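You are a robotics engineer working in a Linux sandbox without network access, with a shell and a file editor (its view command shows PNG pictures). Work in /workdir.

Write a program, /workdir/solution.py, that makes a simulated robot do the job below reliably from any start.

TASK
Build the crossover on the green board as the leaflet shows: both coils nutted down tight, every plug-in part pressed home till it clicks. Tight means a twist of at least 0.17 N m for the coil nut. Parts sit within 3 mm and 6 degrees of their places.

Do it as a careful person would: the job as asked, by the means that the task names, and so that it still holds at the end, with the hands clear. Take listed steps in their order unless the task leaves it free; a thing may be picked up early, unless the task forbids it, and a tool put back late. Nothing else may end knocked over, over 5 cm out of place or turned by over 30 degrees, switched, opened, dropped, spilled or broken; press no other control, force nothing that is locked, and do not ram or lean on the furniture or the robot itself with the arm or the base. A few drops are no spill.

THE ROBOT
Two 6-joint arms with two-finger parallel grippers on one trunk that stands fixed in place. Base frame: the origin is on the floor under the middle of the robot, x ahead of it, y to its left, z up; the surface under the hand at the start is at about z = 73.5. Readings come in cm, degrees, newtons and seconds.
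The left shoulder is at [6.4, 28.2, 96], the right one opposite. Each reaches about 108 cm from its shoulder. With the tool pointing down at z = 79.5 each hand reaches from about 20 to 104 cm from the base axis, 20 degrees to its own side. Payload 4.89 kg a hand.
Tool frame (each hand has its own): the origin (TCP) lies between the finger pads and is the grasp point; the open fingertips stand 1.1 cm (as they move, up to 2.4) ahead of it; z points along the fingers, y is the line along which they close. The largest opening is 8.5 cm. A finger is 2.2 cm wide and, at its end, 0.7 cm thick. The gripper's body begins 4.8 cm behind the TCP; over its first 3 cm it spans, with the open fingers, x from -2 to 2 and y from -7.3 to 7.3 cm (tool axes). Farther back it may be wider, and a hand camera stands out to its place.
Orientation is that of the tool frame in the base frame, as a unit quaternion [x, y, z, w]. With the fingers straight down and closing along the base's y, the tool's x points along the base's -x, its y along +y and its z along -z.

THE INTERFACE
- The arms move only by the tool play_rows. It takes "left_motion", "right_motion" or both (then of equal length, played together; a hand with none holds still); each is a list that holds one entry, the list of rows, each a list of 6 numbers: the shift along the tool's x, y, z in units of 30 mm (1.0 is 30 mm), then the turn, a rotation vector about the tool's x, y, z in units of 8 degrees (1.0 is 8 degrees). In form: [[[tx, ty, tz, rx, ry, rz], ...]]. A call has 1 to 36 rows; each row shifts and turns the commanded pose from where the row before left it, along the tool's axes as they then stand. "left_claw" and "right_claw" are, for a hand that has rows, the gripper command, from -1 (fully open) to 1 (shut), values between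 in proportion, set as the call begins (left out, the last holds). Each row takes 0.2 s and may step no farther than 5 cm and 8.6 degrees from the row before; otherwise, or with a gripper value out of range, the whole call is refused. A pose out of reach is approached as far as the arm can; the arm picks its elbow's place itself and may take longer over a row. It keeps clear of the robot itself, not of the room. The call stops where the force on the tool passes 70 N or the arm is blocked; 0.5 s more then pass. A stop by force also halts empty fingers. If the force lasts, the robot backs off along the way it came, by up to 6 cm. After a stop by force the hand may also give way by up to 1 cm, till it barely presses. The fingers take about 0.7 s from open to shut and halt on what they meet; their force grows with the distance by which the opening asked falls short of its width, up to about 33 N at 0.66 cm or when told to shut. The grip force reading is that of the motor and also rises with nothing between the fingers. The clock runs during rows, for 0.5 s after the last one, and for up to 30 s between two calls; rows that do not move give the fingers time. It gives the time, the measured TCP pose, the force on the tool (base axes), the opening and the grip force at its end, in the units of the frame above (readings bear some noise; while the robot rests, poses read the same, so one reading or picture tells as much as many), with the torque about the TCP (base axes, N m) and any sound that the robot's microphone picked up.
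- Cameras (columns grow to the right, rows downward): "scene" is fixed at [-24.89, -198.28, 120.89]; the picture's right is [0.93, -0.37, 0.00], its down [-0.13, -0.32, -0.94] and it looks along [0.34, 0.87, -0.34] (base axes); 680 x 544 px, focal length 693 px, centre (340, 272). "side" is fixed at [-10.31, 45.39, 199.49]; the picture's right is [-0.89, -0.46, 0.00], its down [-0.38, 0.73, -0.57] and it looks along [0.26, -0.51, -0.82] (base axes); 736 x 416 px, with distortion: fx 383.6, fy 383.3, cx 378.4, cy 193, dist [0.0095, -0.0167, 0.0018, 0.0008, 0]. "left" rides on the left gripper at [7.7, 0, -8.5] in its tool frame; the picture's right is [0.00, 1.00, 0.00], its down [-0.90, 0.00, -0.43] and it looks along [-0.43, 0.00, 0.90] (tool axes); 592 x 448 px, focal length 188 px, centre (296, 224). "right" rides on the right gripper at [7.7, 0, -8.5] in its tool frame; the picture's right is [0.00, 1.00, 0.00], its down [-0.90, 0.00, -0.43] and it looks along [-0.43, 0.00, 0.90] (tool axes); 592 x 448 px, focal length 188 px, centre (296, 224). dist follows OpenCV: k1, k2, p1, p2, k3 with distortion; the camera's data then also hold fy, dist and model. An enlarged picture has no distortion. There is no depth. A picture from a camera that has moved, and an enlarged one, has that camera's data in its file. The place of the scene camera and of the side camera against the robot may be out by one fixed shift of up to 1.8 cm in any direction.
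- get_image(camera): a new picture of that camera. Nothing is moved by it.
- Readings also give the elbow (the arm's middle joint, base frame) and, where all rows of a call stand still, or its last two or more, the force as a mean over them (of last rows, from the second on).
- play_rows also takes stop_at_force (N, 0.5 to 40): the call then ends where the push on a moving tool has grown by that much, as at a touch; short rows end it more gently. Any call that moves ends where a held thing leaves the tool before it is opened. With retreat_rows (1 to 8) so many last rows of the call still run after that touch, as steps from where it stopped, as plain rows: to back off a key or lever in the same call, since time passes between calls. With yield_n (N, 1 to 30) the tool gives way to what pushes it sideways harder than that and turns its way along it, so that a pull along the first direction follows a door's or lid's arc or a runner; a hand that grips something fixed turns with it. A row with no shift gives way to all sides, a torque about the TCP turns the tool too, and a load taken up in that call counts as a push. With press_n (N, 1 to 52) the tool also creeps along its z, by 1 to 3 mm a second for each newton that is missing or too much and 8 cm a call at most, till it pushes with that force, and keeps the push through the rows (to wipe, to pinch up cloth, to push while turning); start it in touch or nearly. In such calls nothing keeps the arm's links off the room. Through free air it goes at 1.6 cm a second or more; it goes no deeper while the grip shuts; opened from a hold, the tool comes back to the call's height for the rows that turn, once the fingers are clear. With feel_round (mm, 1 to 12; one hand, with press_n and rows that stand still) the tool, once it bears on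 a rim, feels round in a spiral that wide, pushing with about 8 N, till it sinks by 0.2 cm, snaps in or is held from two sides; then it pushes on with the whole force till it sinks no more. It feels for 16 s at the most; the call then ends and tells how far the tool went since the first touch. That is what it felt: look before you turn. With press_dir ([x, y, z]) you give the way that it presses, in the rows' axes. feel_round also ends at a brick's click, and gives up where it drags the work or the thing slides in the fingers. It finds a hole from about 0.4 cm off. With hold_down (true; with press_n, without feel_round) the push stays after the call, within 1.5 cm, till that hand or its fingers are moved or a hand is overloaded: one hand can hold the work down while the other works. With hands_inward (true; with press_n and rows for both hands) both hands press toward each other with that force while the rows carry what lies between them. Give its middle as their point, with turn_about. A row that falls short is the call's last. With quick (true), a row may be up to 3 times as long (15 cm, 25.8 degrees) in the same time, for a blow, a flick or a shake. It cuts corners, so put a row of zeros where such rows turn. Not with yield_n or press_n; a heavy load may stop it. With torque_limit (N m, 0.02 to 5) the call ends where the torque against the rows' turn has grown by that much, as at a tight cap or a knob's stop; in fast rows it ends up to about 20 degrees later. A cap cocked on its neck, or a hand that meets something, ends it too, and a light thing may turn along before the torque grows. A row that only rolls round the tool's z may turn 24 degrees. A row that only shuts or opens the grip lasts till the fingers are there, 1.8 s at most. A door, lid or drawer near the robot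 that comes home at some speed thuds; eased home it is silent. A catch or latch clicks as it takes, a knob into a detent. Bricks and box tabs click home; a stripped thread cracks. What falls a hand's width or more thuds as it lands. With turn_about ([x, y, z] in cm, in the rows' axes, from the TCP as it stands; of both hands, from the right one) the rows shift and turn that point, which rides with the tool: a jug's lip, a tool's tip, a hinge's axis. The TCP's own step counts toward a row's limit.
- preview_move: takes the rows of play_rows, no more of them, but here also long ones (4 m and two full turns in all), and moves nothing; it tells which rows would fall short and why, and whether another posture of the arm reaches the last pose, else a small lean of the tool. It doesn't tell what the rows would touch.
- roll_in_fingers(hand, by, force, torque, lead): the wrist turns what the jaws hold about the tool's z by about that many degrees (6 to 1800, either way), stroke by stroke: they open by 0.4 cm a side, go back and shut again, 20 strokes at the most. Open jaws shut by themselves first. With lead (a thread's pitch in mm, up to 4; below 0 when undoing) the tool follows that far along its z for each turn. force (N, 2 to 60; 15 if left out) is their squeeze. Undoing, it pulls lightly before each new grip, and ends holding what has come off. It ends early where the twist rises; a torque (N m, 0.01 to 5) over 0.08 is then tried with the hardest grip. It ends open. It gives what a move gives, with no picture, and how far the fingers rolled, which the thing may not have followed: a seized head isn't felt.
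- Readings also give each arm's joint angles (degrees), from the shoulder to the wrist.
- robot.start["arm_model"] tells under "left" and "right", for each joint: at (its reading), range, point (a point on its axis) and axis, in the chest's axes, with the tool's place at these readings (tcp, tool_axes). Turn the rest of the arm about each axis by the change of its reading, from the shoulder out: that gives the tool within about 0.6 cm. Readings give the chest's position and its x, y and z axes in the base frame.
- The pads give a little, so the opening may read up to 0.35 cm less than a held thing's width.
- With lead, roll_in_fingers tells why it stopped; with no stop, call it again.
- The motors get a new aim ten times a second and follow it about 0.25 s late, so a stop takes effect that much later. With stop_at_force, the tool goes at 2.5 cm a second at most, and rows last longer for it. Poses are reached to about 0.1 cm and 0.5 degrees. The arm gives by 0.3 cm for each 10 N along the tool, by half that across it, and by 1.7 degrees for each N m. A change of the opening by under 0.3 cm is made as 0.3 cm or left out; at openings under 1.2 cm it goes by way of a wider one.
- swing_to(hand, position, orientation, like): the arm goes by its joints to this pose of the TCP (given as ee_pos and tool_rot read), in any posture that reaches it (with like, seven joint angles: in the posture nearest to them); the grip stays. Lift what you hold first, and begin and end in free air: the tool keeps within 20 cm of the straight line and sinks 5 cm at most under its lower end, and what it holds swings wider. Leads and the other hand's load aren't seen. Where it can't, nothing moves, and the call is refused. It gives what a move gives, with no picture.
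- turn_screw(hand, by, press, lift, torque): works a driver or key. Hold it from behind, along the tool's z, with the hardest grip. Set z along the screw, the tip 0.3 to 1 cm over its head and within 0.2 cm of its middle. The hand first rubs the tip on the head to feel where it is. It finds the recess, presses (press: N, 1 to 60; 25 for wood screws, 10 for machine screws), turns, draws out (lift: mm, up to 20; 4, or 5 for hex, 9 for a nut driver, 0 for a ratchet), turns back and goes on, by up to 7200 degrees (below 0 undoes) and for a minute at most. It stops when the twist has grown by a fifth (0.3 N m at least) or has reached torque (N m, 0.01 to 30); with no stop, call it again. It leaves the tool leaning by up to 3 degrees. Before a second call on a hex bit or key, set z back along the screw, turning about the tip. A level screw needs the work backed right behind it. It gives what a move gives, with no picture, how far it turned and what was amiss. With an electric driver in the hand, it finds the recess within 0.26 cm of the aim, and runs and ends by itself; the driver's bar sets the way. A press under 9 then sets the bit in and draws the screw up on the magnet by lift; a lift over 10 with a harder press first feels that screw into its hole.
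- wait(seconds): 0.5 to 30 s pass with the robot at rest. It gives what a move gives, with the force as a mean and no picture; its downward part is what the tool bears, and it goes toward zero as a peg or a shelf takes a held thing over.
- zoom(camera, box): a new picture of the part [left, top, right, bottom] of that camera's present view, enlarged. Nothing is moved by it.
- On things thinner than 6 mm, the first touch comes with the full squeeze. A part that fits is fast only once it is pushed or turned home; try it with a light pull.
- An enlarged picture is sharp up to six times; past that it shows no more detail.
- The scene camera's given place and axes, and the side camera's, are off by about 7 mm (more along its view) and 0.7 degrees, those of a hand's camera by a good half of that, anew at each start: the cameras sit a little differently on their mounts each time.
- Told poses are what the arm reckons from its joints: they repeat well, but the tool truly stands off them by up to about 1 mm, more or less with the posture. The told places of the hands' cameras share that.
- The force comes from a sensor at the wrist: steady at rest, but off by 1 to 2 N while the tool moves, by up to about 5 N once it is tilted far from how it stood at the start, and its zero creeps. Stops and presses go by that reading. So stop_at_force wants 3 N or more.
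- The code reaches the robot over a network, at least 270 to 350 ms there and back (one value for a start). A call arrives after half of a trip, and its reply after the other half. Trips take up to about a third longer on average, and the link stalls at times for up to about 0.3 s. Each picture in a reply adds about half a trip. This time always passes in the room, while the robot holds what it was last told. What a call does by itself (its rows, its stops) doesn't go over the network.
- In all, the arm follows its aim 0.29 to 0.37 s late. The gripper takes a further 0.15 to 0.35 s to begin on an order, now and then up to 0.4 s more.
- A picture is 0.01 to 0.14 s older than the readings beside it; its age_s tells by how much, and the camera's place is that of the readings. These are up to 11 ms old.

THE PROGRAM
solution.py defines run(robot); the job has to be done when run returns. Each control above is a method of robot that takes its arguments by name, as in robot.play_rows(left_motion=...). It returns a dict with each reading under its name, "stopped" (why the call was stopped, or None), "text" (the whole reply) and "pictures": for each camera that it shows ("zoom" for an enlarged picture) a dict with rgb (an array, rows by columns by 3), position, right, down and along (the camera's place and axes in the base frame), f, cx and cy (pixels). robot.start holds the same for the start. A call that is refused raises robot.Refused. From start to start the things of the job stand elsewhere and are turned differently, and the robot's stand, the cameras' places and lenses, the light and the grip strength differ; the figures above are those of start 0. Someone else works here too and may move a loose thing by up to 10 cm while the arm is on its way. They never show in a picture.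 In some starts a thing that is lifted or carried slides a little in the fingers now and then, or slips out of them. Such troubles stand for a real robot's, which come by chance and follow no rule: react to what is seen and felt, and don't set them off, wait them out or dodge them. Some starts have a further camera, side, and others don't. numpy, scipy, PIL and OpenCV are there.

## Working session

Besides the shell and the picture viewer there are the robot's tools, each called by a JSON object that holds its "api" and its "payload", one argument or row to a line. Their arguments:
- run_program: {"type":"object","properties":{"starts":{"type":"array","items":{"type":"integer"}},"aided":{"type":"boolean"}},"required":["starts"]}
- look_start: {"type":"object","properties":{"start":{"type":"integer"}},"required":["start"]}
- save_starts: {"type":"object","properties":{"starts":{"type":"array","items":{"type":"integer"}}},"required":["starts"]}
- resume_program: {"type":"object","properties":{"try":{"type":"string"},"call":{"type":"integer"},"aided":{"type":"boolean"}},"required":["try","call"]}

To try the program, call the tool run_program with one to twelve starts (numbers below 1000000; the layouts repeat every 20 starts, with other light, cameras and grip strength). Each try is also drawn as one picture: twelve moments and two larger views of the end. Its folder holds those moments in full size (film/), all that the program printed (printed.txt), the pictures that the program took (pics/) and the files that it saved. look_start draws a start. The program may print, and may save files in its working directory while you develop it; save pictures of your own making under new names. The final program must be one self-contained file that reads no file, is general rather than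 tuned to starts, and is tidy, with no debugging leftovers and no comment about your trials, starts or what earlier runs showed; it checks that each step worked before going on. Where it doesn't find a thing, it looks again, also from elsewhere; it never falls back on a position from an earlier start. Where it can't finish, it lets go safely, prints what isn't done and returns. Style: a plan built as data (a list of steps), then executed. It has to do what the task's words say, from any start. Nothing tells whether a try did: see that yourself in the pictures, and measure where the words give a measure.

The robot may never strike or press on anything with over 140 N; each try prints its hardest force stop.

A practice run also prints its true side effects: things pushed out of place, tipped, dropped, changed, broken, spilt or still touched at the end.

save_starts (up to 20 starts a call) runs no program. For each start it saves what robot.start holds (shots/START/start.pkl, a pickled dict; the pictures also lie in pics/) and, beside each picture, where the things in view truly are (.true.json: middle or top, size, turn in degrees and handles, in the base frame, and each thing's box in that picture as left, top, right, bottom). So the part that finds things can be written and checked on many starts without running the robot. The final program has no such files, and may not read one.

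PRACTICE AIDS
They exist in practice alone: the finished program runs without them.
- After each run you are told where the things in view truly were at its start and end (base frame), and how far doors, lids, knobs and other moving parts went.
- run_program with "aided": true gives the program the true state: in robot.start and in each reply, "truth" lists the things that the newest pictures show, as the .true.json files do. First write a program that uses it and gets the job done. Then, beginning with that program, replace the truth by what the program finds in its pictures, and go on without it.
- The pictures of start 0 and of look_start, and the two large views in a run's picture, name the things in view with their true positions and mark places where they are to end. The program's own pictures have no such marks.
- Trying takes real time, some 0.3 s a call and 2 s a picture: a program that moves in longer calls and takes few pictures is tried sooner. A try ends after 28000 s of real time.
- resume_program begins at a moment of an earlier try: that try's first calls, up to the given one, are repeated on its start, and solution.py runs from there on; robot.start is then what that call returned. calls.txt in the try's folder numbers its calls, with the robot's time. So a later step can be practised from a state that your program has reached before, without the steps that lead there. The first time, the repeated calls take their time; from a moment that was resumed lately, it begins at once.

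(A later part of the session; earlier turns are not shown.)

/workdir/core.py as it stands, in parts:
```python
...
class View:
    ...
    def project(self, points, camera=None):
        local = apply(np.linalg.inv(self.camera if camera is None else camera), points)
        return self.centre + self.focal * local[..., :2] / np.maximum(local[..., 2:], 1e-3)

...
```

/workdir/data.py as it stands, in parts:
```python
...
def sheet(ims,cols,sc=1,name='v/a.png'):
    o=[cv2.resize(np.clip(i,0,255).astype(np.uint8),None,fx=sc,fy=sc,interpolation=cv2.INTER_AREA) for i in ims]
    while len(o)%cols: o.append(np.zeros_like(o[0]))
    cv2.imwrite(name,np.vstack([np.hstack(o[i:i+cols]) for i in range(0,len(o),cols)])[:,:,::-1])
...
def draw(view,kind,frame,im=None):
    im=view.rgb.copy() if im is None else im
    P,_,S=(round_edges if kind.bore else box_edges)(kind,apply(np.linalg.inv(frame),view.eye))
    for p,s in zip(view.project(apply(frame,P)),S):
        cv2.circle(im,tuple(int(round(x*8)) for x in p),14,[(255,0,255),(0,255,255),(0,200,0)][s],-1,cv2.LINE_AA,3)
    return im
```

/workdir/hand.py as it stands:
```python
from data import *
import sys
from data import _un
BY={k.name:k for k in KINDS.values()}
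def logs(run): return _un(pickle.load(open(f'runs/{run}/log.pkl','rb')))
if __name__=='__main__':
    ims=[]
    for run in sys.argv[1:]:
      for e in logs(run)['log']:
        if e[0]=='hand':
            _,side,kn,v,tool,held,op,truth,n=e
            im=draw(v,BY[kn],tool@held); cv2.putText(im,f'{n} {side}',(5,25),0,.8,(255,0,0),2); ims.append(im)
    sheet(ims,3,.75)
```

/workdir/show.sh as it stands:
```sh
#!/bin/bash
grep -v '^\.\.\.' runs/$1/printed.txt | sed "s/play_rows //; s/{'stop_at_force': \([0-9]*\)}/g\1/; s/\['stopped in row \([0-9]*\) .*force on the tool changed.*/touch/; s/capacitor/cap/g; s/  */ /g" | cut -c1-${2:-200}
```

{"api": "run_program", "payload": {
  "starts": [1,5,14],
  "aided": true
}}

```text
start 1: the program ran to its end; ended at 520 s after 284 calls; force stops 0; side effects: none; picture: runs/020_start1/film.png
truly, at the start (base frame, cm): large copper coil middle [51.7, 27.2, 74.9], turned 116.0 degrees; small copper coil middle [59.0, 18.6, 74.5], turned -99.0 degrees; large capacitor middle [38.1, -19.1, 74.7], turned 39.0 degrees; medium capacitor middle [52.8, -46.9, 74.4], turned 62.0 degrees; small capacitor middle [37.5, -10.2, 74.2], turned -116.0 degrees; power resistor middle [40.7, 2.4, 74.1], turned 74.0 degrees; power resistor middle [53.3, -22.0, 74.7], turned -176.0 degrees; link plug middle [62.9, -35.9, 74.1], turned -124.0 degrees; link plug middle [41.9, -44.0, 74.1], turned 27.0 degrees; coil nut middle [66.8, 5.8, 74.1], turned -40.0 degrees; coil nut middle [47.5, 15.6, 74.1], turned -140.0 degrees; leaflet middle [77.7, -26.9, 86.8], turned -86.0 degrees; diffuser chart middle [81.1, 18.0, 86.8], turned 90.0 degrees; oak diffuser block middle [99.5, -36.5, 80.0], turned 85.0 degrees; walnut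 diffuser block middle [99.5, -28.5, 80.5], turned 92.0 degrees
truly, at the end (base frame, cm): 
0 err [  2.5  -23.33   1.33] yaw 0 tilt 101/90
  #221 loc3 [44.6   4.67 77.53] z [-0.97 -0.14 -0.18] mark 0.00
  #223 loc1 [ 60.41 -35.09  75.84] z [0.76 0.65 0.05] mark 0.19
  #223 loc1 [ 50.6  -36.99  78.24] z [-0.92  0.38 -0.07] mark 0.14
  #223 loc1 [ 57.   -30.07  78.11] z [ 0.99 -0.11  0.07] mark 0.07
  #223 loc1 [ 42.05 -42.27  76.61] z [ 1.    0.03 -0.  ] mark 0.34
  #223 loc1 [ 43.55 -27.95  78.08] z [-0.98  0.2  -0.  ] mark 0.39
  #223 loc1 [ 45.3  -37.57  77.64] z [ 0.   -1.    0.03] mark 0.47
  #229 locate large coil [ 43.44 -35.67  77.11] mark 0.34 err [  1.34 -63.67   0.91] yaw 0 tilt 102/90
  #229 loc3 [ 43.44 -35.67  77.11] z [-0.98 -0.01 -0.21] mark 0.34
  #232 loc1 [44.93 52.33 76.27] z [-1.    0.04 -0.01] mark 0.15
  #234 loc1 [41.99 28.05 75.22] z [ 0.08 -1.    0.01] mark 0.55
  #234 loc1 [58.18 19.49 75.17] z [0.35 0.11 0.93] mark 0.17
  #234 loc1 [51.14 12.96 76.24] z [ 0.09 -0.98  0.19] mark 0.22
  #240 locate large coil [42.08 28.01 76.09] mark 0.60 err [-0.02  0.01 -0.11] yaw 0 tilt 90/90
  #240 loc3 [42.08 28.01 76.09] z [-0.07  1.    0.  ] mark 0.60
  #240 pick left large coil [42.08 28.01 76.09] w 5.4 open 6.6 yaw/lean 94.0 [25.  2. -0.]
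  #248 put_down left
   #251 play_rows left {'stop_at_force': 4} [38.56, 28.31, 76.24] F [-0.3, 0.5, -2.4] w 5.25 ['stopped in row 7 (left hand): the force on the tool changed by as much']
  #253 search ['large coil']
  #256 loc1 [38.66 27.13 74.75] z [ 0.1 -0.  -1. ] mark 0.91
  #256 loc1 [58.23 19.19 74.44] z [0.18 0.29 0.94] mark 0.21
  #256 loc1 [52.72 13.08 77.07] z [ 0.05  1.   -0.08] mark 0.22
  #262 locate large coil [38.54 27.14 74.82] mark 0.84 no truth
  #262 loc3 [38.54 27.14 74.82] z [-0.01  0.02  1.  ] mark 0.84
  #262 pick left large coil [38.54 27.14 74.82] w 5.4 open 6.6 yaw/lean 0.0 [-1. -1.  0.]
got [[-1.    0.    0.    0.03]
 [ 0.    1.    0.    0.  ]
 [-0.    0.   -1.    1.05]
 [ 0.    0.    0.    1.  ]]
  #270 put_down left
   #273 play_rows left {'stop_at_force': 4} [38.6, 27.03, 75.93] F [0.0, 0.4, -1.8] w 5.25 ['stopped in row 7 (left hand): the force on the tool changed by as much']
  #275 search ['large coil']
  #278 loc1 [38.74 26.95 74.71] z [ 0.1  -0.01 -0.99] mark 0.89
  #278 loc1 [58.2  19.16 74.4 ] z [-0.17 -0.3  -0.94] mark 0.22
  #278 loc1 [52.62 13.09 77.09] z [ 0.04  1.   -0.08] mark 0.25
  #284 locate large coil [38.63 26.97 74.81] mark 0.88 no truth
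  #284 loc3 [38.63 26.97 74.81] z [-0.01  0.01  1.  ] mark 0.88
calls 284 pics 91 real 618 13:32:57 13:43:15

start 5: the program ran to its end; ended at 233 s after 118 calls; force stops 0; side effects: none; picture: runs/020_start5/film.png
truly, at the start (base frame, cm): large copper coil middle [52.3, 4.7, 74.9], turned 38.0 degrees; small copper coil middle [58.6, 22.8, 74.5], turned -51.0 degrees; large capacitor middle [75.3, -44.3, 74.7], turned 162.0 degrees; medium capacitor middle [61.1, -42.3, 74.4], turned -158.0 degrees; small capacitor middle [49.0, -28.6, 74.2], turned -39.0 degrees; power resistor middle [53.8, -8.5, 74.1], turned -101.0 degrees; power resistor middle [53.1, -37.5, 74.1], turned 88.0 degrees; link plug middle [71.0, -20.0, 74.1], turned -123.0 degrees; link plug middle [76.5, -22.5, 74.1], turned -36.0 degrees; coil nut middle [79.6, 3.4, 74.1], turned 120.0 degrees; coil nut middle [65.3, 23.3, 74.1], turned -4.0 degrees
truly, at the end (base frame, cm): large copper coil middle [52.3, 4.7, 74.9], turned 38.0 degrees; small copper coil middle [53.5, 19.1, 74.5], turned -8.0 degrees; large capacitor middle [75.3, -44.3, 74.7], turned 162.0 degrees; medium capacitor middle [61.1, -42.3, 74.4], turned -158.0 degrees; small capacitor middle [49.0, -28.6, 74.2], turned -39.0 degrees; power resistor middle [53.8, -8.5, 74.1], turned -101.0 degrees; power resistor middle [53.1, -37.5, 74.1], turned 88.0 degrees; link plug middle [71.0, -20.0, 74.1], turned -123.0 degrees; link plug middle [76.5, -22.5, 74.1], turned -36.0 degrees; coil nut middle [79.6, 3.4, 74.1], turned 120.0 degrees; coil nut middle [64.5, 22.8, 74.1], turned 11.0 degrees; bass port middle [60.0, 51.0, 75.7], turned -90.0 degrees; control knob middle [67.5, 48.5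, 74.3], turned -90.0 degrees; control knob middle [73.5, 48.5, 74.3], turned -90.0 degrees; full range driver middle [68.0, 56.5, 75.1], turned -90.0 degrees; small tweeter middle [60.0, 59.0, 74.7], turned -90.0 degrees
row 5 (left hand): the held thing left the tool; the commanded pose is now the measured one
FAILED the left arm was stopped: stopped in row 5 (left hand): the held thing left the tool; the commanded pose is now the measured one
SPOIL small coil 0
  #65 pick left small coil [58.62 22.82 74.45] w 4.0 open 5.2 yaw/lean 30.0 [ 12. -22.   0.]
  #73 put_down left
   #76 play_rows left {'stop_at_force': 4} [53.51, 22.64, 76.7] F [-0.6, 2.8, 1.3] w 3.97 ['stopped in row 7 (left hand): the force on the tool changed by as much']
expect [53.51 21.11 75.53] [-0.    0.98  0.19] (90.0, array([-54.8 ,  -0.08,   0.  ])) [ 28.63  48.09 131.48]
FETCH small coil
  #78 search ['small coil']
  #81 loc1 [52.36  6.04 75.39] z [ 0.03 -1.   -0.03] mark 0.31
  #81 loc1 [53.45 21.6  75.07] z [-0.02 -1.    0.01] mark 0.69
  #81 loc1 [78.35 36.87 76.27] z [ 0.57 -0.82  0.  ] mark 0.69
  #81 loc1 [67.28 12.35 76.23] z [-0.23 -0.97 -0.07] mark 0.16
  #81 loc1 [72.65 10.05 75.16] z [ 0.12  0.99 -0.01] mark 0.34
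  #81 loc1 [69.96  7.89 77.02] z [ 0.21 -0.34 -0.92] mark 0.32
  #87 locate small coil [53.39 21.63 75.5 ] mark 0.68 err [-0.01  0.03  0.  ] yaw 0 tilt 90/90
  #87 loc3 [53.39 21.63 75.5 ] z [ 0.02  1.   -0.  ] mark 0.68
  #87 pick left small coil [53.39 21.63 75.5 ] w 4.0 open 5.2 yaw/lean 89.0 [25. -0.  0.]
  #95 put_down left
  #100 search ['small coil']
  #103 loc1 [52.32  5.92 75.15] z [ 0.03 -1.   -0.06] mark 0.37
  #103 loc1 [53.63 19.15 74.34] z [-0.17  0.    0.98] mark 0.71
  #103 loc1 [80.91 35.24 76.46] z [ 0.97  0.1  -0.2 ] mark 0.23
  #103 loc1 [67.81 12.57 74.41] z [-0.19  0.14  0.97] mark 0.24
  #103 loc1 [70.7  10.29 75.41] z [ 0.04 -1.    0.08] mark 0.21
  #103 loc1 [69.75  7.82 77.24] z [ 0.09 -0.34 -0.94] mark 0.31
  #103 loc1 [81.74  3.32 76.23] z [-0.23 -0.94  0.24] mark 0.42
  #109 locate small coil [53.51 19.11 74.47] mark 0.87 no truth
  #109 loc3 [53.51 19.11 74.47] z [ 0.02 -0.01 -1.  ] mark 0.87
  #109 pick left small coil [53.51 19.11 74.47] w 4.0 open 5.2 yaw/lean 0.0 [-1. -1.  0.]
   #116 play_rows left {} [53.53, 19.11, 78.59] F [0.2, 0.7, -0.2] w 2.19 ['stopped in row 4 (left hand): the held thing left the tool; the comman']
  #116 pick FAILED: the left arm was stopped: stopped in row 4 (left hand): the held thing left the tool; the commanded pose is now the measured one
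FAILED the left arm was stopped: stopped in row 4 (left hand): the held thing left the tool; the commanded pose is now the measured one
calls 118 pics 38 real 251 13:32:57 13:37:09

start 14: the program ran to its end; ended at 376 s after 184 calls; force stops 0; side effects: none; picture: runs/020_start14/film.png
truly, at the start (base frame, cm): large copper coil middle [63.6, 36.3, 74.9], turned -129.0 degrees; small copper coil middle [53.3, 18.9, 74.5], turned 89.0 degrees; large capacitor middle [58.5, -30.0, 74.7], turned 75.0 degrees; medium capacitor middle [83.1, -8.8, 74.4], turned 78.0 degrees; small capacitor middle [56.0, -0.4, 74.2], turned -27.0 degrees; power resistor middle [54.5, -14.6, 74.1], turned 30.0 degrees; power resistor middle [77.9, -27.7, 74.1], turned 19.0 degrees; link plug middle [58.5, 14.3, 74.1], turned 13.0 degrees; link plug middle [63.8, -5.0, 74.1], turned 93.0 degrees; coil nut middle [62.2, 3.5, 74.1], turned -130.0 degrees; coil nut middle [53.9, 8.1, 74.1], turned 114.0 degrees
truly, at the end (base frame, cm): 

  #132 loc3 [64.31 20.53 74.77] z [-0.95 -0.   -0.32] mark 0.69
FAILED there is no room to take hold of the coil nut
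SPOIL small coil 0
  #133 pick left small coil [53.26 18.95 74.41] w 4.0 open 5.2 yaw/lean -30.0 [-12. -22.   0.]
  #142 put_down left
   #145 play_rows left {'stop_at_force': 4} [56.49, 21.57, 76.69] F [1.3, -0.6, -1.0] w 4.0 ['stopped in row 7 (left hand): the force on the tool changed by as much']
expect [56.48 20.01 75.61] [-0.   -0.98 -0.18] (90.18247048116805, array([-54.8 ,   0.33,   0.  ])) [ 30.19  47.59 130.5 ]
FETCH small coil
  #147 search ['small coil']
  #150 loc1 [62.63 35.21 75.81] z [0.91 0.4  0.07] mark 0.31
  #150 loc1 [56.25 20.38 75.  ] z [-0.   -1.    0.02] mark 0.88
  #150 loc1 [58.74 13.92 75.45] z [0.94 0.34 0.02] mark 0.22
  #150 loc1 [71.69 26.45 76.07] z [0.06 0.99 0.12] mark 0.38
  #150 loc1 [89.49 10.22 76.26] z [-0.2  -0.97  0.13] mark 0.41
  #150 loc1 [65.71 21.07 77.86] z [-0.41  0.91  0.07] mark 0.09
  #150 loc1 [76.55 24.84 75.34] z [-0.    0.98  0.18] mark 0.19
  #156 locate small coil [56.25 20.41 75.42] mark 0.77 err [ 0.05  0.01 -0.08] yaw 0 tilt 90/90
  #156 loc3 [56.25 20.41 75.42] z [0. 1. 0.] mark 0.77
  #156 pick left small coil [56.25 20.41 75.42] w 4.0 open 5.2 yaw/lean 90.0 [25. -0.  0.]
  #164 put_down left
   #167 play_rows left {'stop_at_force': 4} [56.5, 19.4, 75.87] F [1.7, -0.7, -1.6] w 3.96 ['stopped in row 7 (left hand): the force on the tool changed by as much']
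  #169 search ['small coil']
  #172 loc1 [56.48 18.1  74.2 ] z [-0.02  0.01  1.  ] mark 0.92
  #172 loc1 [70.51 26.49 76.45] z [-0.05  1.    0.06] mark 0.46
  #172 loc1 [89.21 10.26 76.24] z [ 0.16  0.98 -0.11] mark 0.40
  #172 loc1 [74.75  3.17 76.49] z [0.03 0.07 1.  ] mark 0.24
  #172 loc1 [65.18 19.17 77.28] z [-0.99  0.03 -0.14] mark 0.19
  #172 loc1 [56.14  0.65 74.93] z [-0.05 -0.02  1.  ] mark 0.08
  #172 loc1 [76.5  24.93 75.83] z [0.03 0.99 0.13] mark 0.10
  #178 locate small coil [56.46 18.1  74.44] mark 0.90 no truth
  #178 loc3 [56.46 18.1  74.44] z [-0.02  0.01  1.  ] mark 0.90
  #178 pick left small coil [56.46 18.1  74.44] w 4.0 open 5.2 yaw/lean 0.0 [-1. -1.  0.]
   #183 play_rows left {'stop_at_force': 4} [56.47, 18.12, 76.69] F [-0.3, 0.2, -1.7] w 5.24 ['stopped in row 7 (left hand): the force on the tool changed by as much']
  #183 pick FAILED: the fingers met something on their way to the small coil
FAILED the fingers met something on their way to the small coil
calls 184 pics 61 real 411 13:32:57 13:39:48
```

```bash
cd /workdir; cat t4.out; for s in 1 5 14; do echo == $s; ./show.sh 020_start$s 150 | grep -v "loc1\|loc3" | awk '/SPOIL coil nut 0/,/SPOIL (small|large) coil 0/' ; done; ./show.sh 020_start1 150 | grep -v "loc1\|loc3" | awk '/SPOIL large/,/#240/'
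```

```text
0 2 coil nut 0.21 1.5 0.94
0 3 coil nut 0.21 1.0 0.94
1 2 coil nut 0.21 4.6 0.77
1 3 coil nut 0.2 1.4 0.82
2 2 coil nut 0.21 0.3 0.94
2 3 coil nut 0.22 1.0 0.93
9 0 large coil 0.0 179.9 0.94
9 2 coil nut 0.22 0.4 0.93
9 3 coil nut 0.21 1.4 0.93
13 0 large coil 0.0 179.3 0.85
13 1 small coil 0.0 179.7 0.86
13 2 coil nut 0.22 0.7 0.85
13 3 coil nut 0.22 1.0 0.87
15 0 large coil 0.0 179.8 0.91
15 2 coil nut 0.2 2.7 0.88
15 3 coil nut 0.21 1.4 0.92
16 2 coil nut 0.22 0.6 0.92
16 3 coil nut 0.21 1.1 0.92
1.1589817319597517 77 {'large coil': np.float64(0.85), 'copper': np.float32(0.55), 'small coil': np.float64(0.81), 'coil nut': np.float64(0.77), 'large capacitor': np.float64(0.72), 'medium capacitor': np.float64(0.77), 'small capacitor': np.float64(0.83), 'resistor': np.float64(0.77), 'link plug': np.float64(0.72)}
== 1
SPOIL coil nut 0
 #57 pick left coil nut [66.84 5.75 74.27] w 2.43 open 3.6 yaw/lean -30.0 [-12. -22. 0.]
 #65 put_down left
expect [38.63 15.02 74.62] [-0. 0.98 0.18] (90.0, array([-55.09, -0. , 0. ])) [ 27.51 46.93 132.29]
SPOIL coil nut 1
 #70 search ['coil nut']
 #79 locate coil nut [38.69 15.26 74.6 ] mark 0.83 err [-0.01 -0.04 -0.1 ] yaw 0 tilt 89/90
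 #79 pick left coil nut [38.69 15.26 74.6 ] w 2.43 open 3.6 yaw/lean 90.0 [25. -0. 0.]
 #88 put_down left
 #91 left g4 [38.55, 16.42, 75.76] F [-0.4, 0.2, 0.2] w 2.31 touch
expect [38.55 14.93 74.7 ] [-0. 0.19 -0.98] (90.0, array([-54.72, -0. , 0. ])) [ 27.89 46.7 132.1 ]
FETCH coil nut
 #93 search ['coil nut']
 #102 locate coil nut [38.57 14.89 73.91] mark 0.76 err [ 0.07 -0. 0.01] yaw 0 tilt 179/180
 #102 pick left coil nut [38.57 14.89 73.91] w 2.43 open 3.6 yaw/lean 90.0 [25. -0. 0.]
 #110 put_down left
 #115 search ['coil nut']
 #124 locate coil nut [38.61 15.25 74.57] mark 0.87 err [ 0. 0.05 -0.12] yaw 0 tilt 91/90
 #124 pick left coil nut [38.61 15.25 74.57] w 2.43 open 3.6 yaw/lean 91.0 [25. 0. -0.]
 #132 put_down left
 #137 search ['coil nut']
 #146 locate coil nut [38.52 15.28 74.3 ] mark 0.81 err [ 0.02 -0.03 0. ] yaw 0 tilt 2/0
 #146 pick left coil nut [38.52 15.28 74.3 ] w 2.43 open 3.6 yaw/lean -0.0 [-2. 1. 0.]
got [[-1. 0. -0.01 0.04]
 [ 0. 1. 0. -0. ]
 [ 0.01 -0. -1. 1.75]
 [ 0. 0. 0. 1. ]]
 #154 put_down left
 #157 left g4 [38.61, 15.05, 76.03] F [-0.2, 0.2, 0.0] w 2.31 touch
 #159 search ['coil nut']
 #168 locate coil nut [38.64 15.01 74.28] mark 0.76 err [ 0.04 0.01 -0.02] yaw 0 tilt 1/0
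SPOIL large coil 0
== 5
SPOIL coil nut 0
 #55 pick left coil nut [65.24 23.31 74.36] w 2.43 open 3.6 yaw/lean 30.0 [ 12. -22. 0.]
 #63 left {} [63.51, 22.38, 86.5] F [0.5, -0.5, -0.4] w 0.0 ['heard: thud', 'stopped in row 5 (left hand): the held thing left the tool; the comman']
 #63 pick FAILED: the left arm was stopped: stopped in row 5 (left hand): the held thing left the tool; the commanded pose is now the measured one
FAILED the left arm was stopped: stopped in row 5 (left hand): the held thing left the tool; the commanded pose is now the measured one
SPOIL small coil 0
== 14
SPOIL coil nut 0
 #78 pick left coil nut [62.25 3.49 74.3 ] w 2.43 open 3.6 yaw/lean -0.0 [ 0. -25. 0.]
 #87 put_down left
 #90 left g4 [56.47, 5.91, 76.19] F [1.7, -0.2, -1.4] w 2.48 touch
expect [56.47 4. 74.84] [0. 0.98 0.19] (89.81723849782401, array([-55.02, 0. , 0. ])) [ 35.4 39.7 126.6]
SPOIL coil nut 1
 #92 search ['coil nut']
 #102 locate coil nut [53.93 8.07 74.32] mark 0.85 err [ 0.03 -0.03 0.02] yaw 0 tilt 2/0
 #102 pick left coil nut [53.93 8.07 74.32] w 2.43 open 3.6 yaw/lean 60.0 [ 22. -12. 0.]
 #111 put_down left
expect [56.51 5.97 74.83] [-0. 0.98 0.19] (89.90854626121556, array([-55.27, -0.12, 0. ])) [ 35.11 40.71 126.99]
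FETCH coil nut
 #116 search ['coil nut']
 #126 locate coil nut [56.74 4.77 75.07] mark 0.38 err [-0.24 0.62 0.55] yaw 0 tilt 152/90
 #132 locate coil nut [64.31 20.53 74.77] mark 0.69 err [ 7.7 14.43 0.13] yaw 0 tilt 109/90
FAILED there is no room to take hold of the coil nut
SPOIL small coil 0
SPOIL large coil 0
 #168 pick left large coil [51.75 27.18 74.81] w 5.4 open 6.6 yaw/lean 30.0 [ 12. -22. 0.]
 #176 put_down left
 #179 left g4 [38.54, 28.25, 77.19] F [0.0, 0.1, -0.4] w 5.35 touch
expect [38.54 26.99 76.34] [-0. 0.99 0.17] (89.90854626121556, array([-55.2 , 0.13, 0. ])) [ 18.68 49.89 135.8 ]
FETCH large coil
 #181 search ['large coil']
 #194 locate large coil [49.68 12.61 75.96] mark 0.00 err [ 7.58 -15.39 -0.24] yaw 0 tilt 93/90
 #203 locate large coil [69.14 -5.07 77.11] mark 0.00 err [ 27.04 -33.07 0.91] yaw 0 tilt 107/90
 #209 locate large coil [ 37.6 -18.43 75.47] mark 0.00 err [ -4.5 -46.43 -0.73] yaw 0 tilt 27/90
 #215 locate large coil [ 52.82 -19.8 74.7 ] mark 0.00 err [ 10.72 -47.8 -1.5 ] yaw 0 tilt 3/90
 #221 locate large coil [44.6 4.67 77.53] mark 0.00 err [ 2.5 -23.33 1.33] yaw 0 tilt 101/90
 #229 locate large coil [ 43.44 -35.67 77.11] mark 0.34 err [ 1.34 -63.67 0.91] yaw 0 tilt 102/90
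 #240 locate large coil [42.08 28.01 76.09] mark 0.60 err [-0.02 0.01 -0.11] yaw 0 tilt 90/90
```

```bash
cd /workdir && cat > t9.py <<'E'
from hand import *
ims=[]
for run,ns in (('020_start1',(79,102,124)),('020_start14',(126,132))):
  for e in logs(run)['log']:
    if e[0]=='locate2' and e[7] in ns and len(e[2])>1:
        _,kn,vs,near,ground,r,truth,n,exp=e
        for v in vs:
            im=draw(v,BY[kn],r[0]); c=v.project(r[0][:3,3]).astype(int); im=cv2.resize(np.pad(im,((150,150),(150,150),(0,0)))[c[1]+40:c[1]+260,c[0]+10:c[0]+290],None,fx=1.5,fy=1.5); cv2.putText(im,f'{n} {r[1]:.2f}',(5,25),0,.8,(255,0,0),2); ims.append(im)
sheet(ims,3,1)
E
python t9.py
```

```text
(no output)
```

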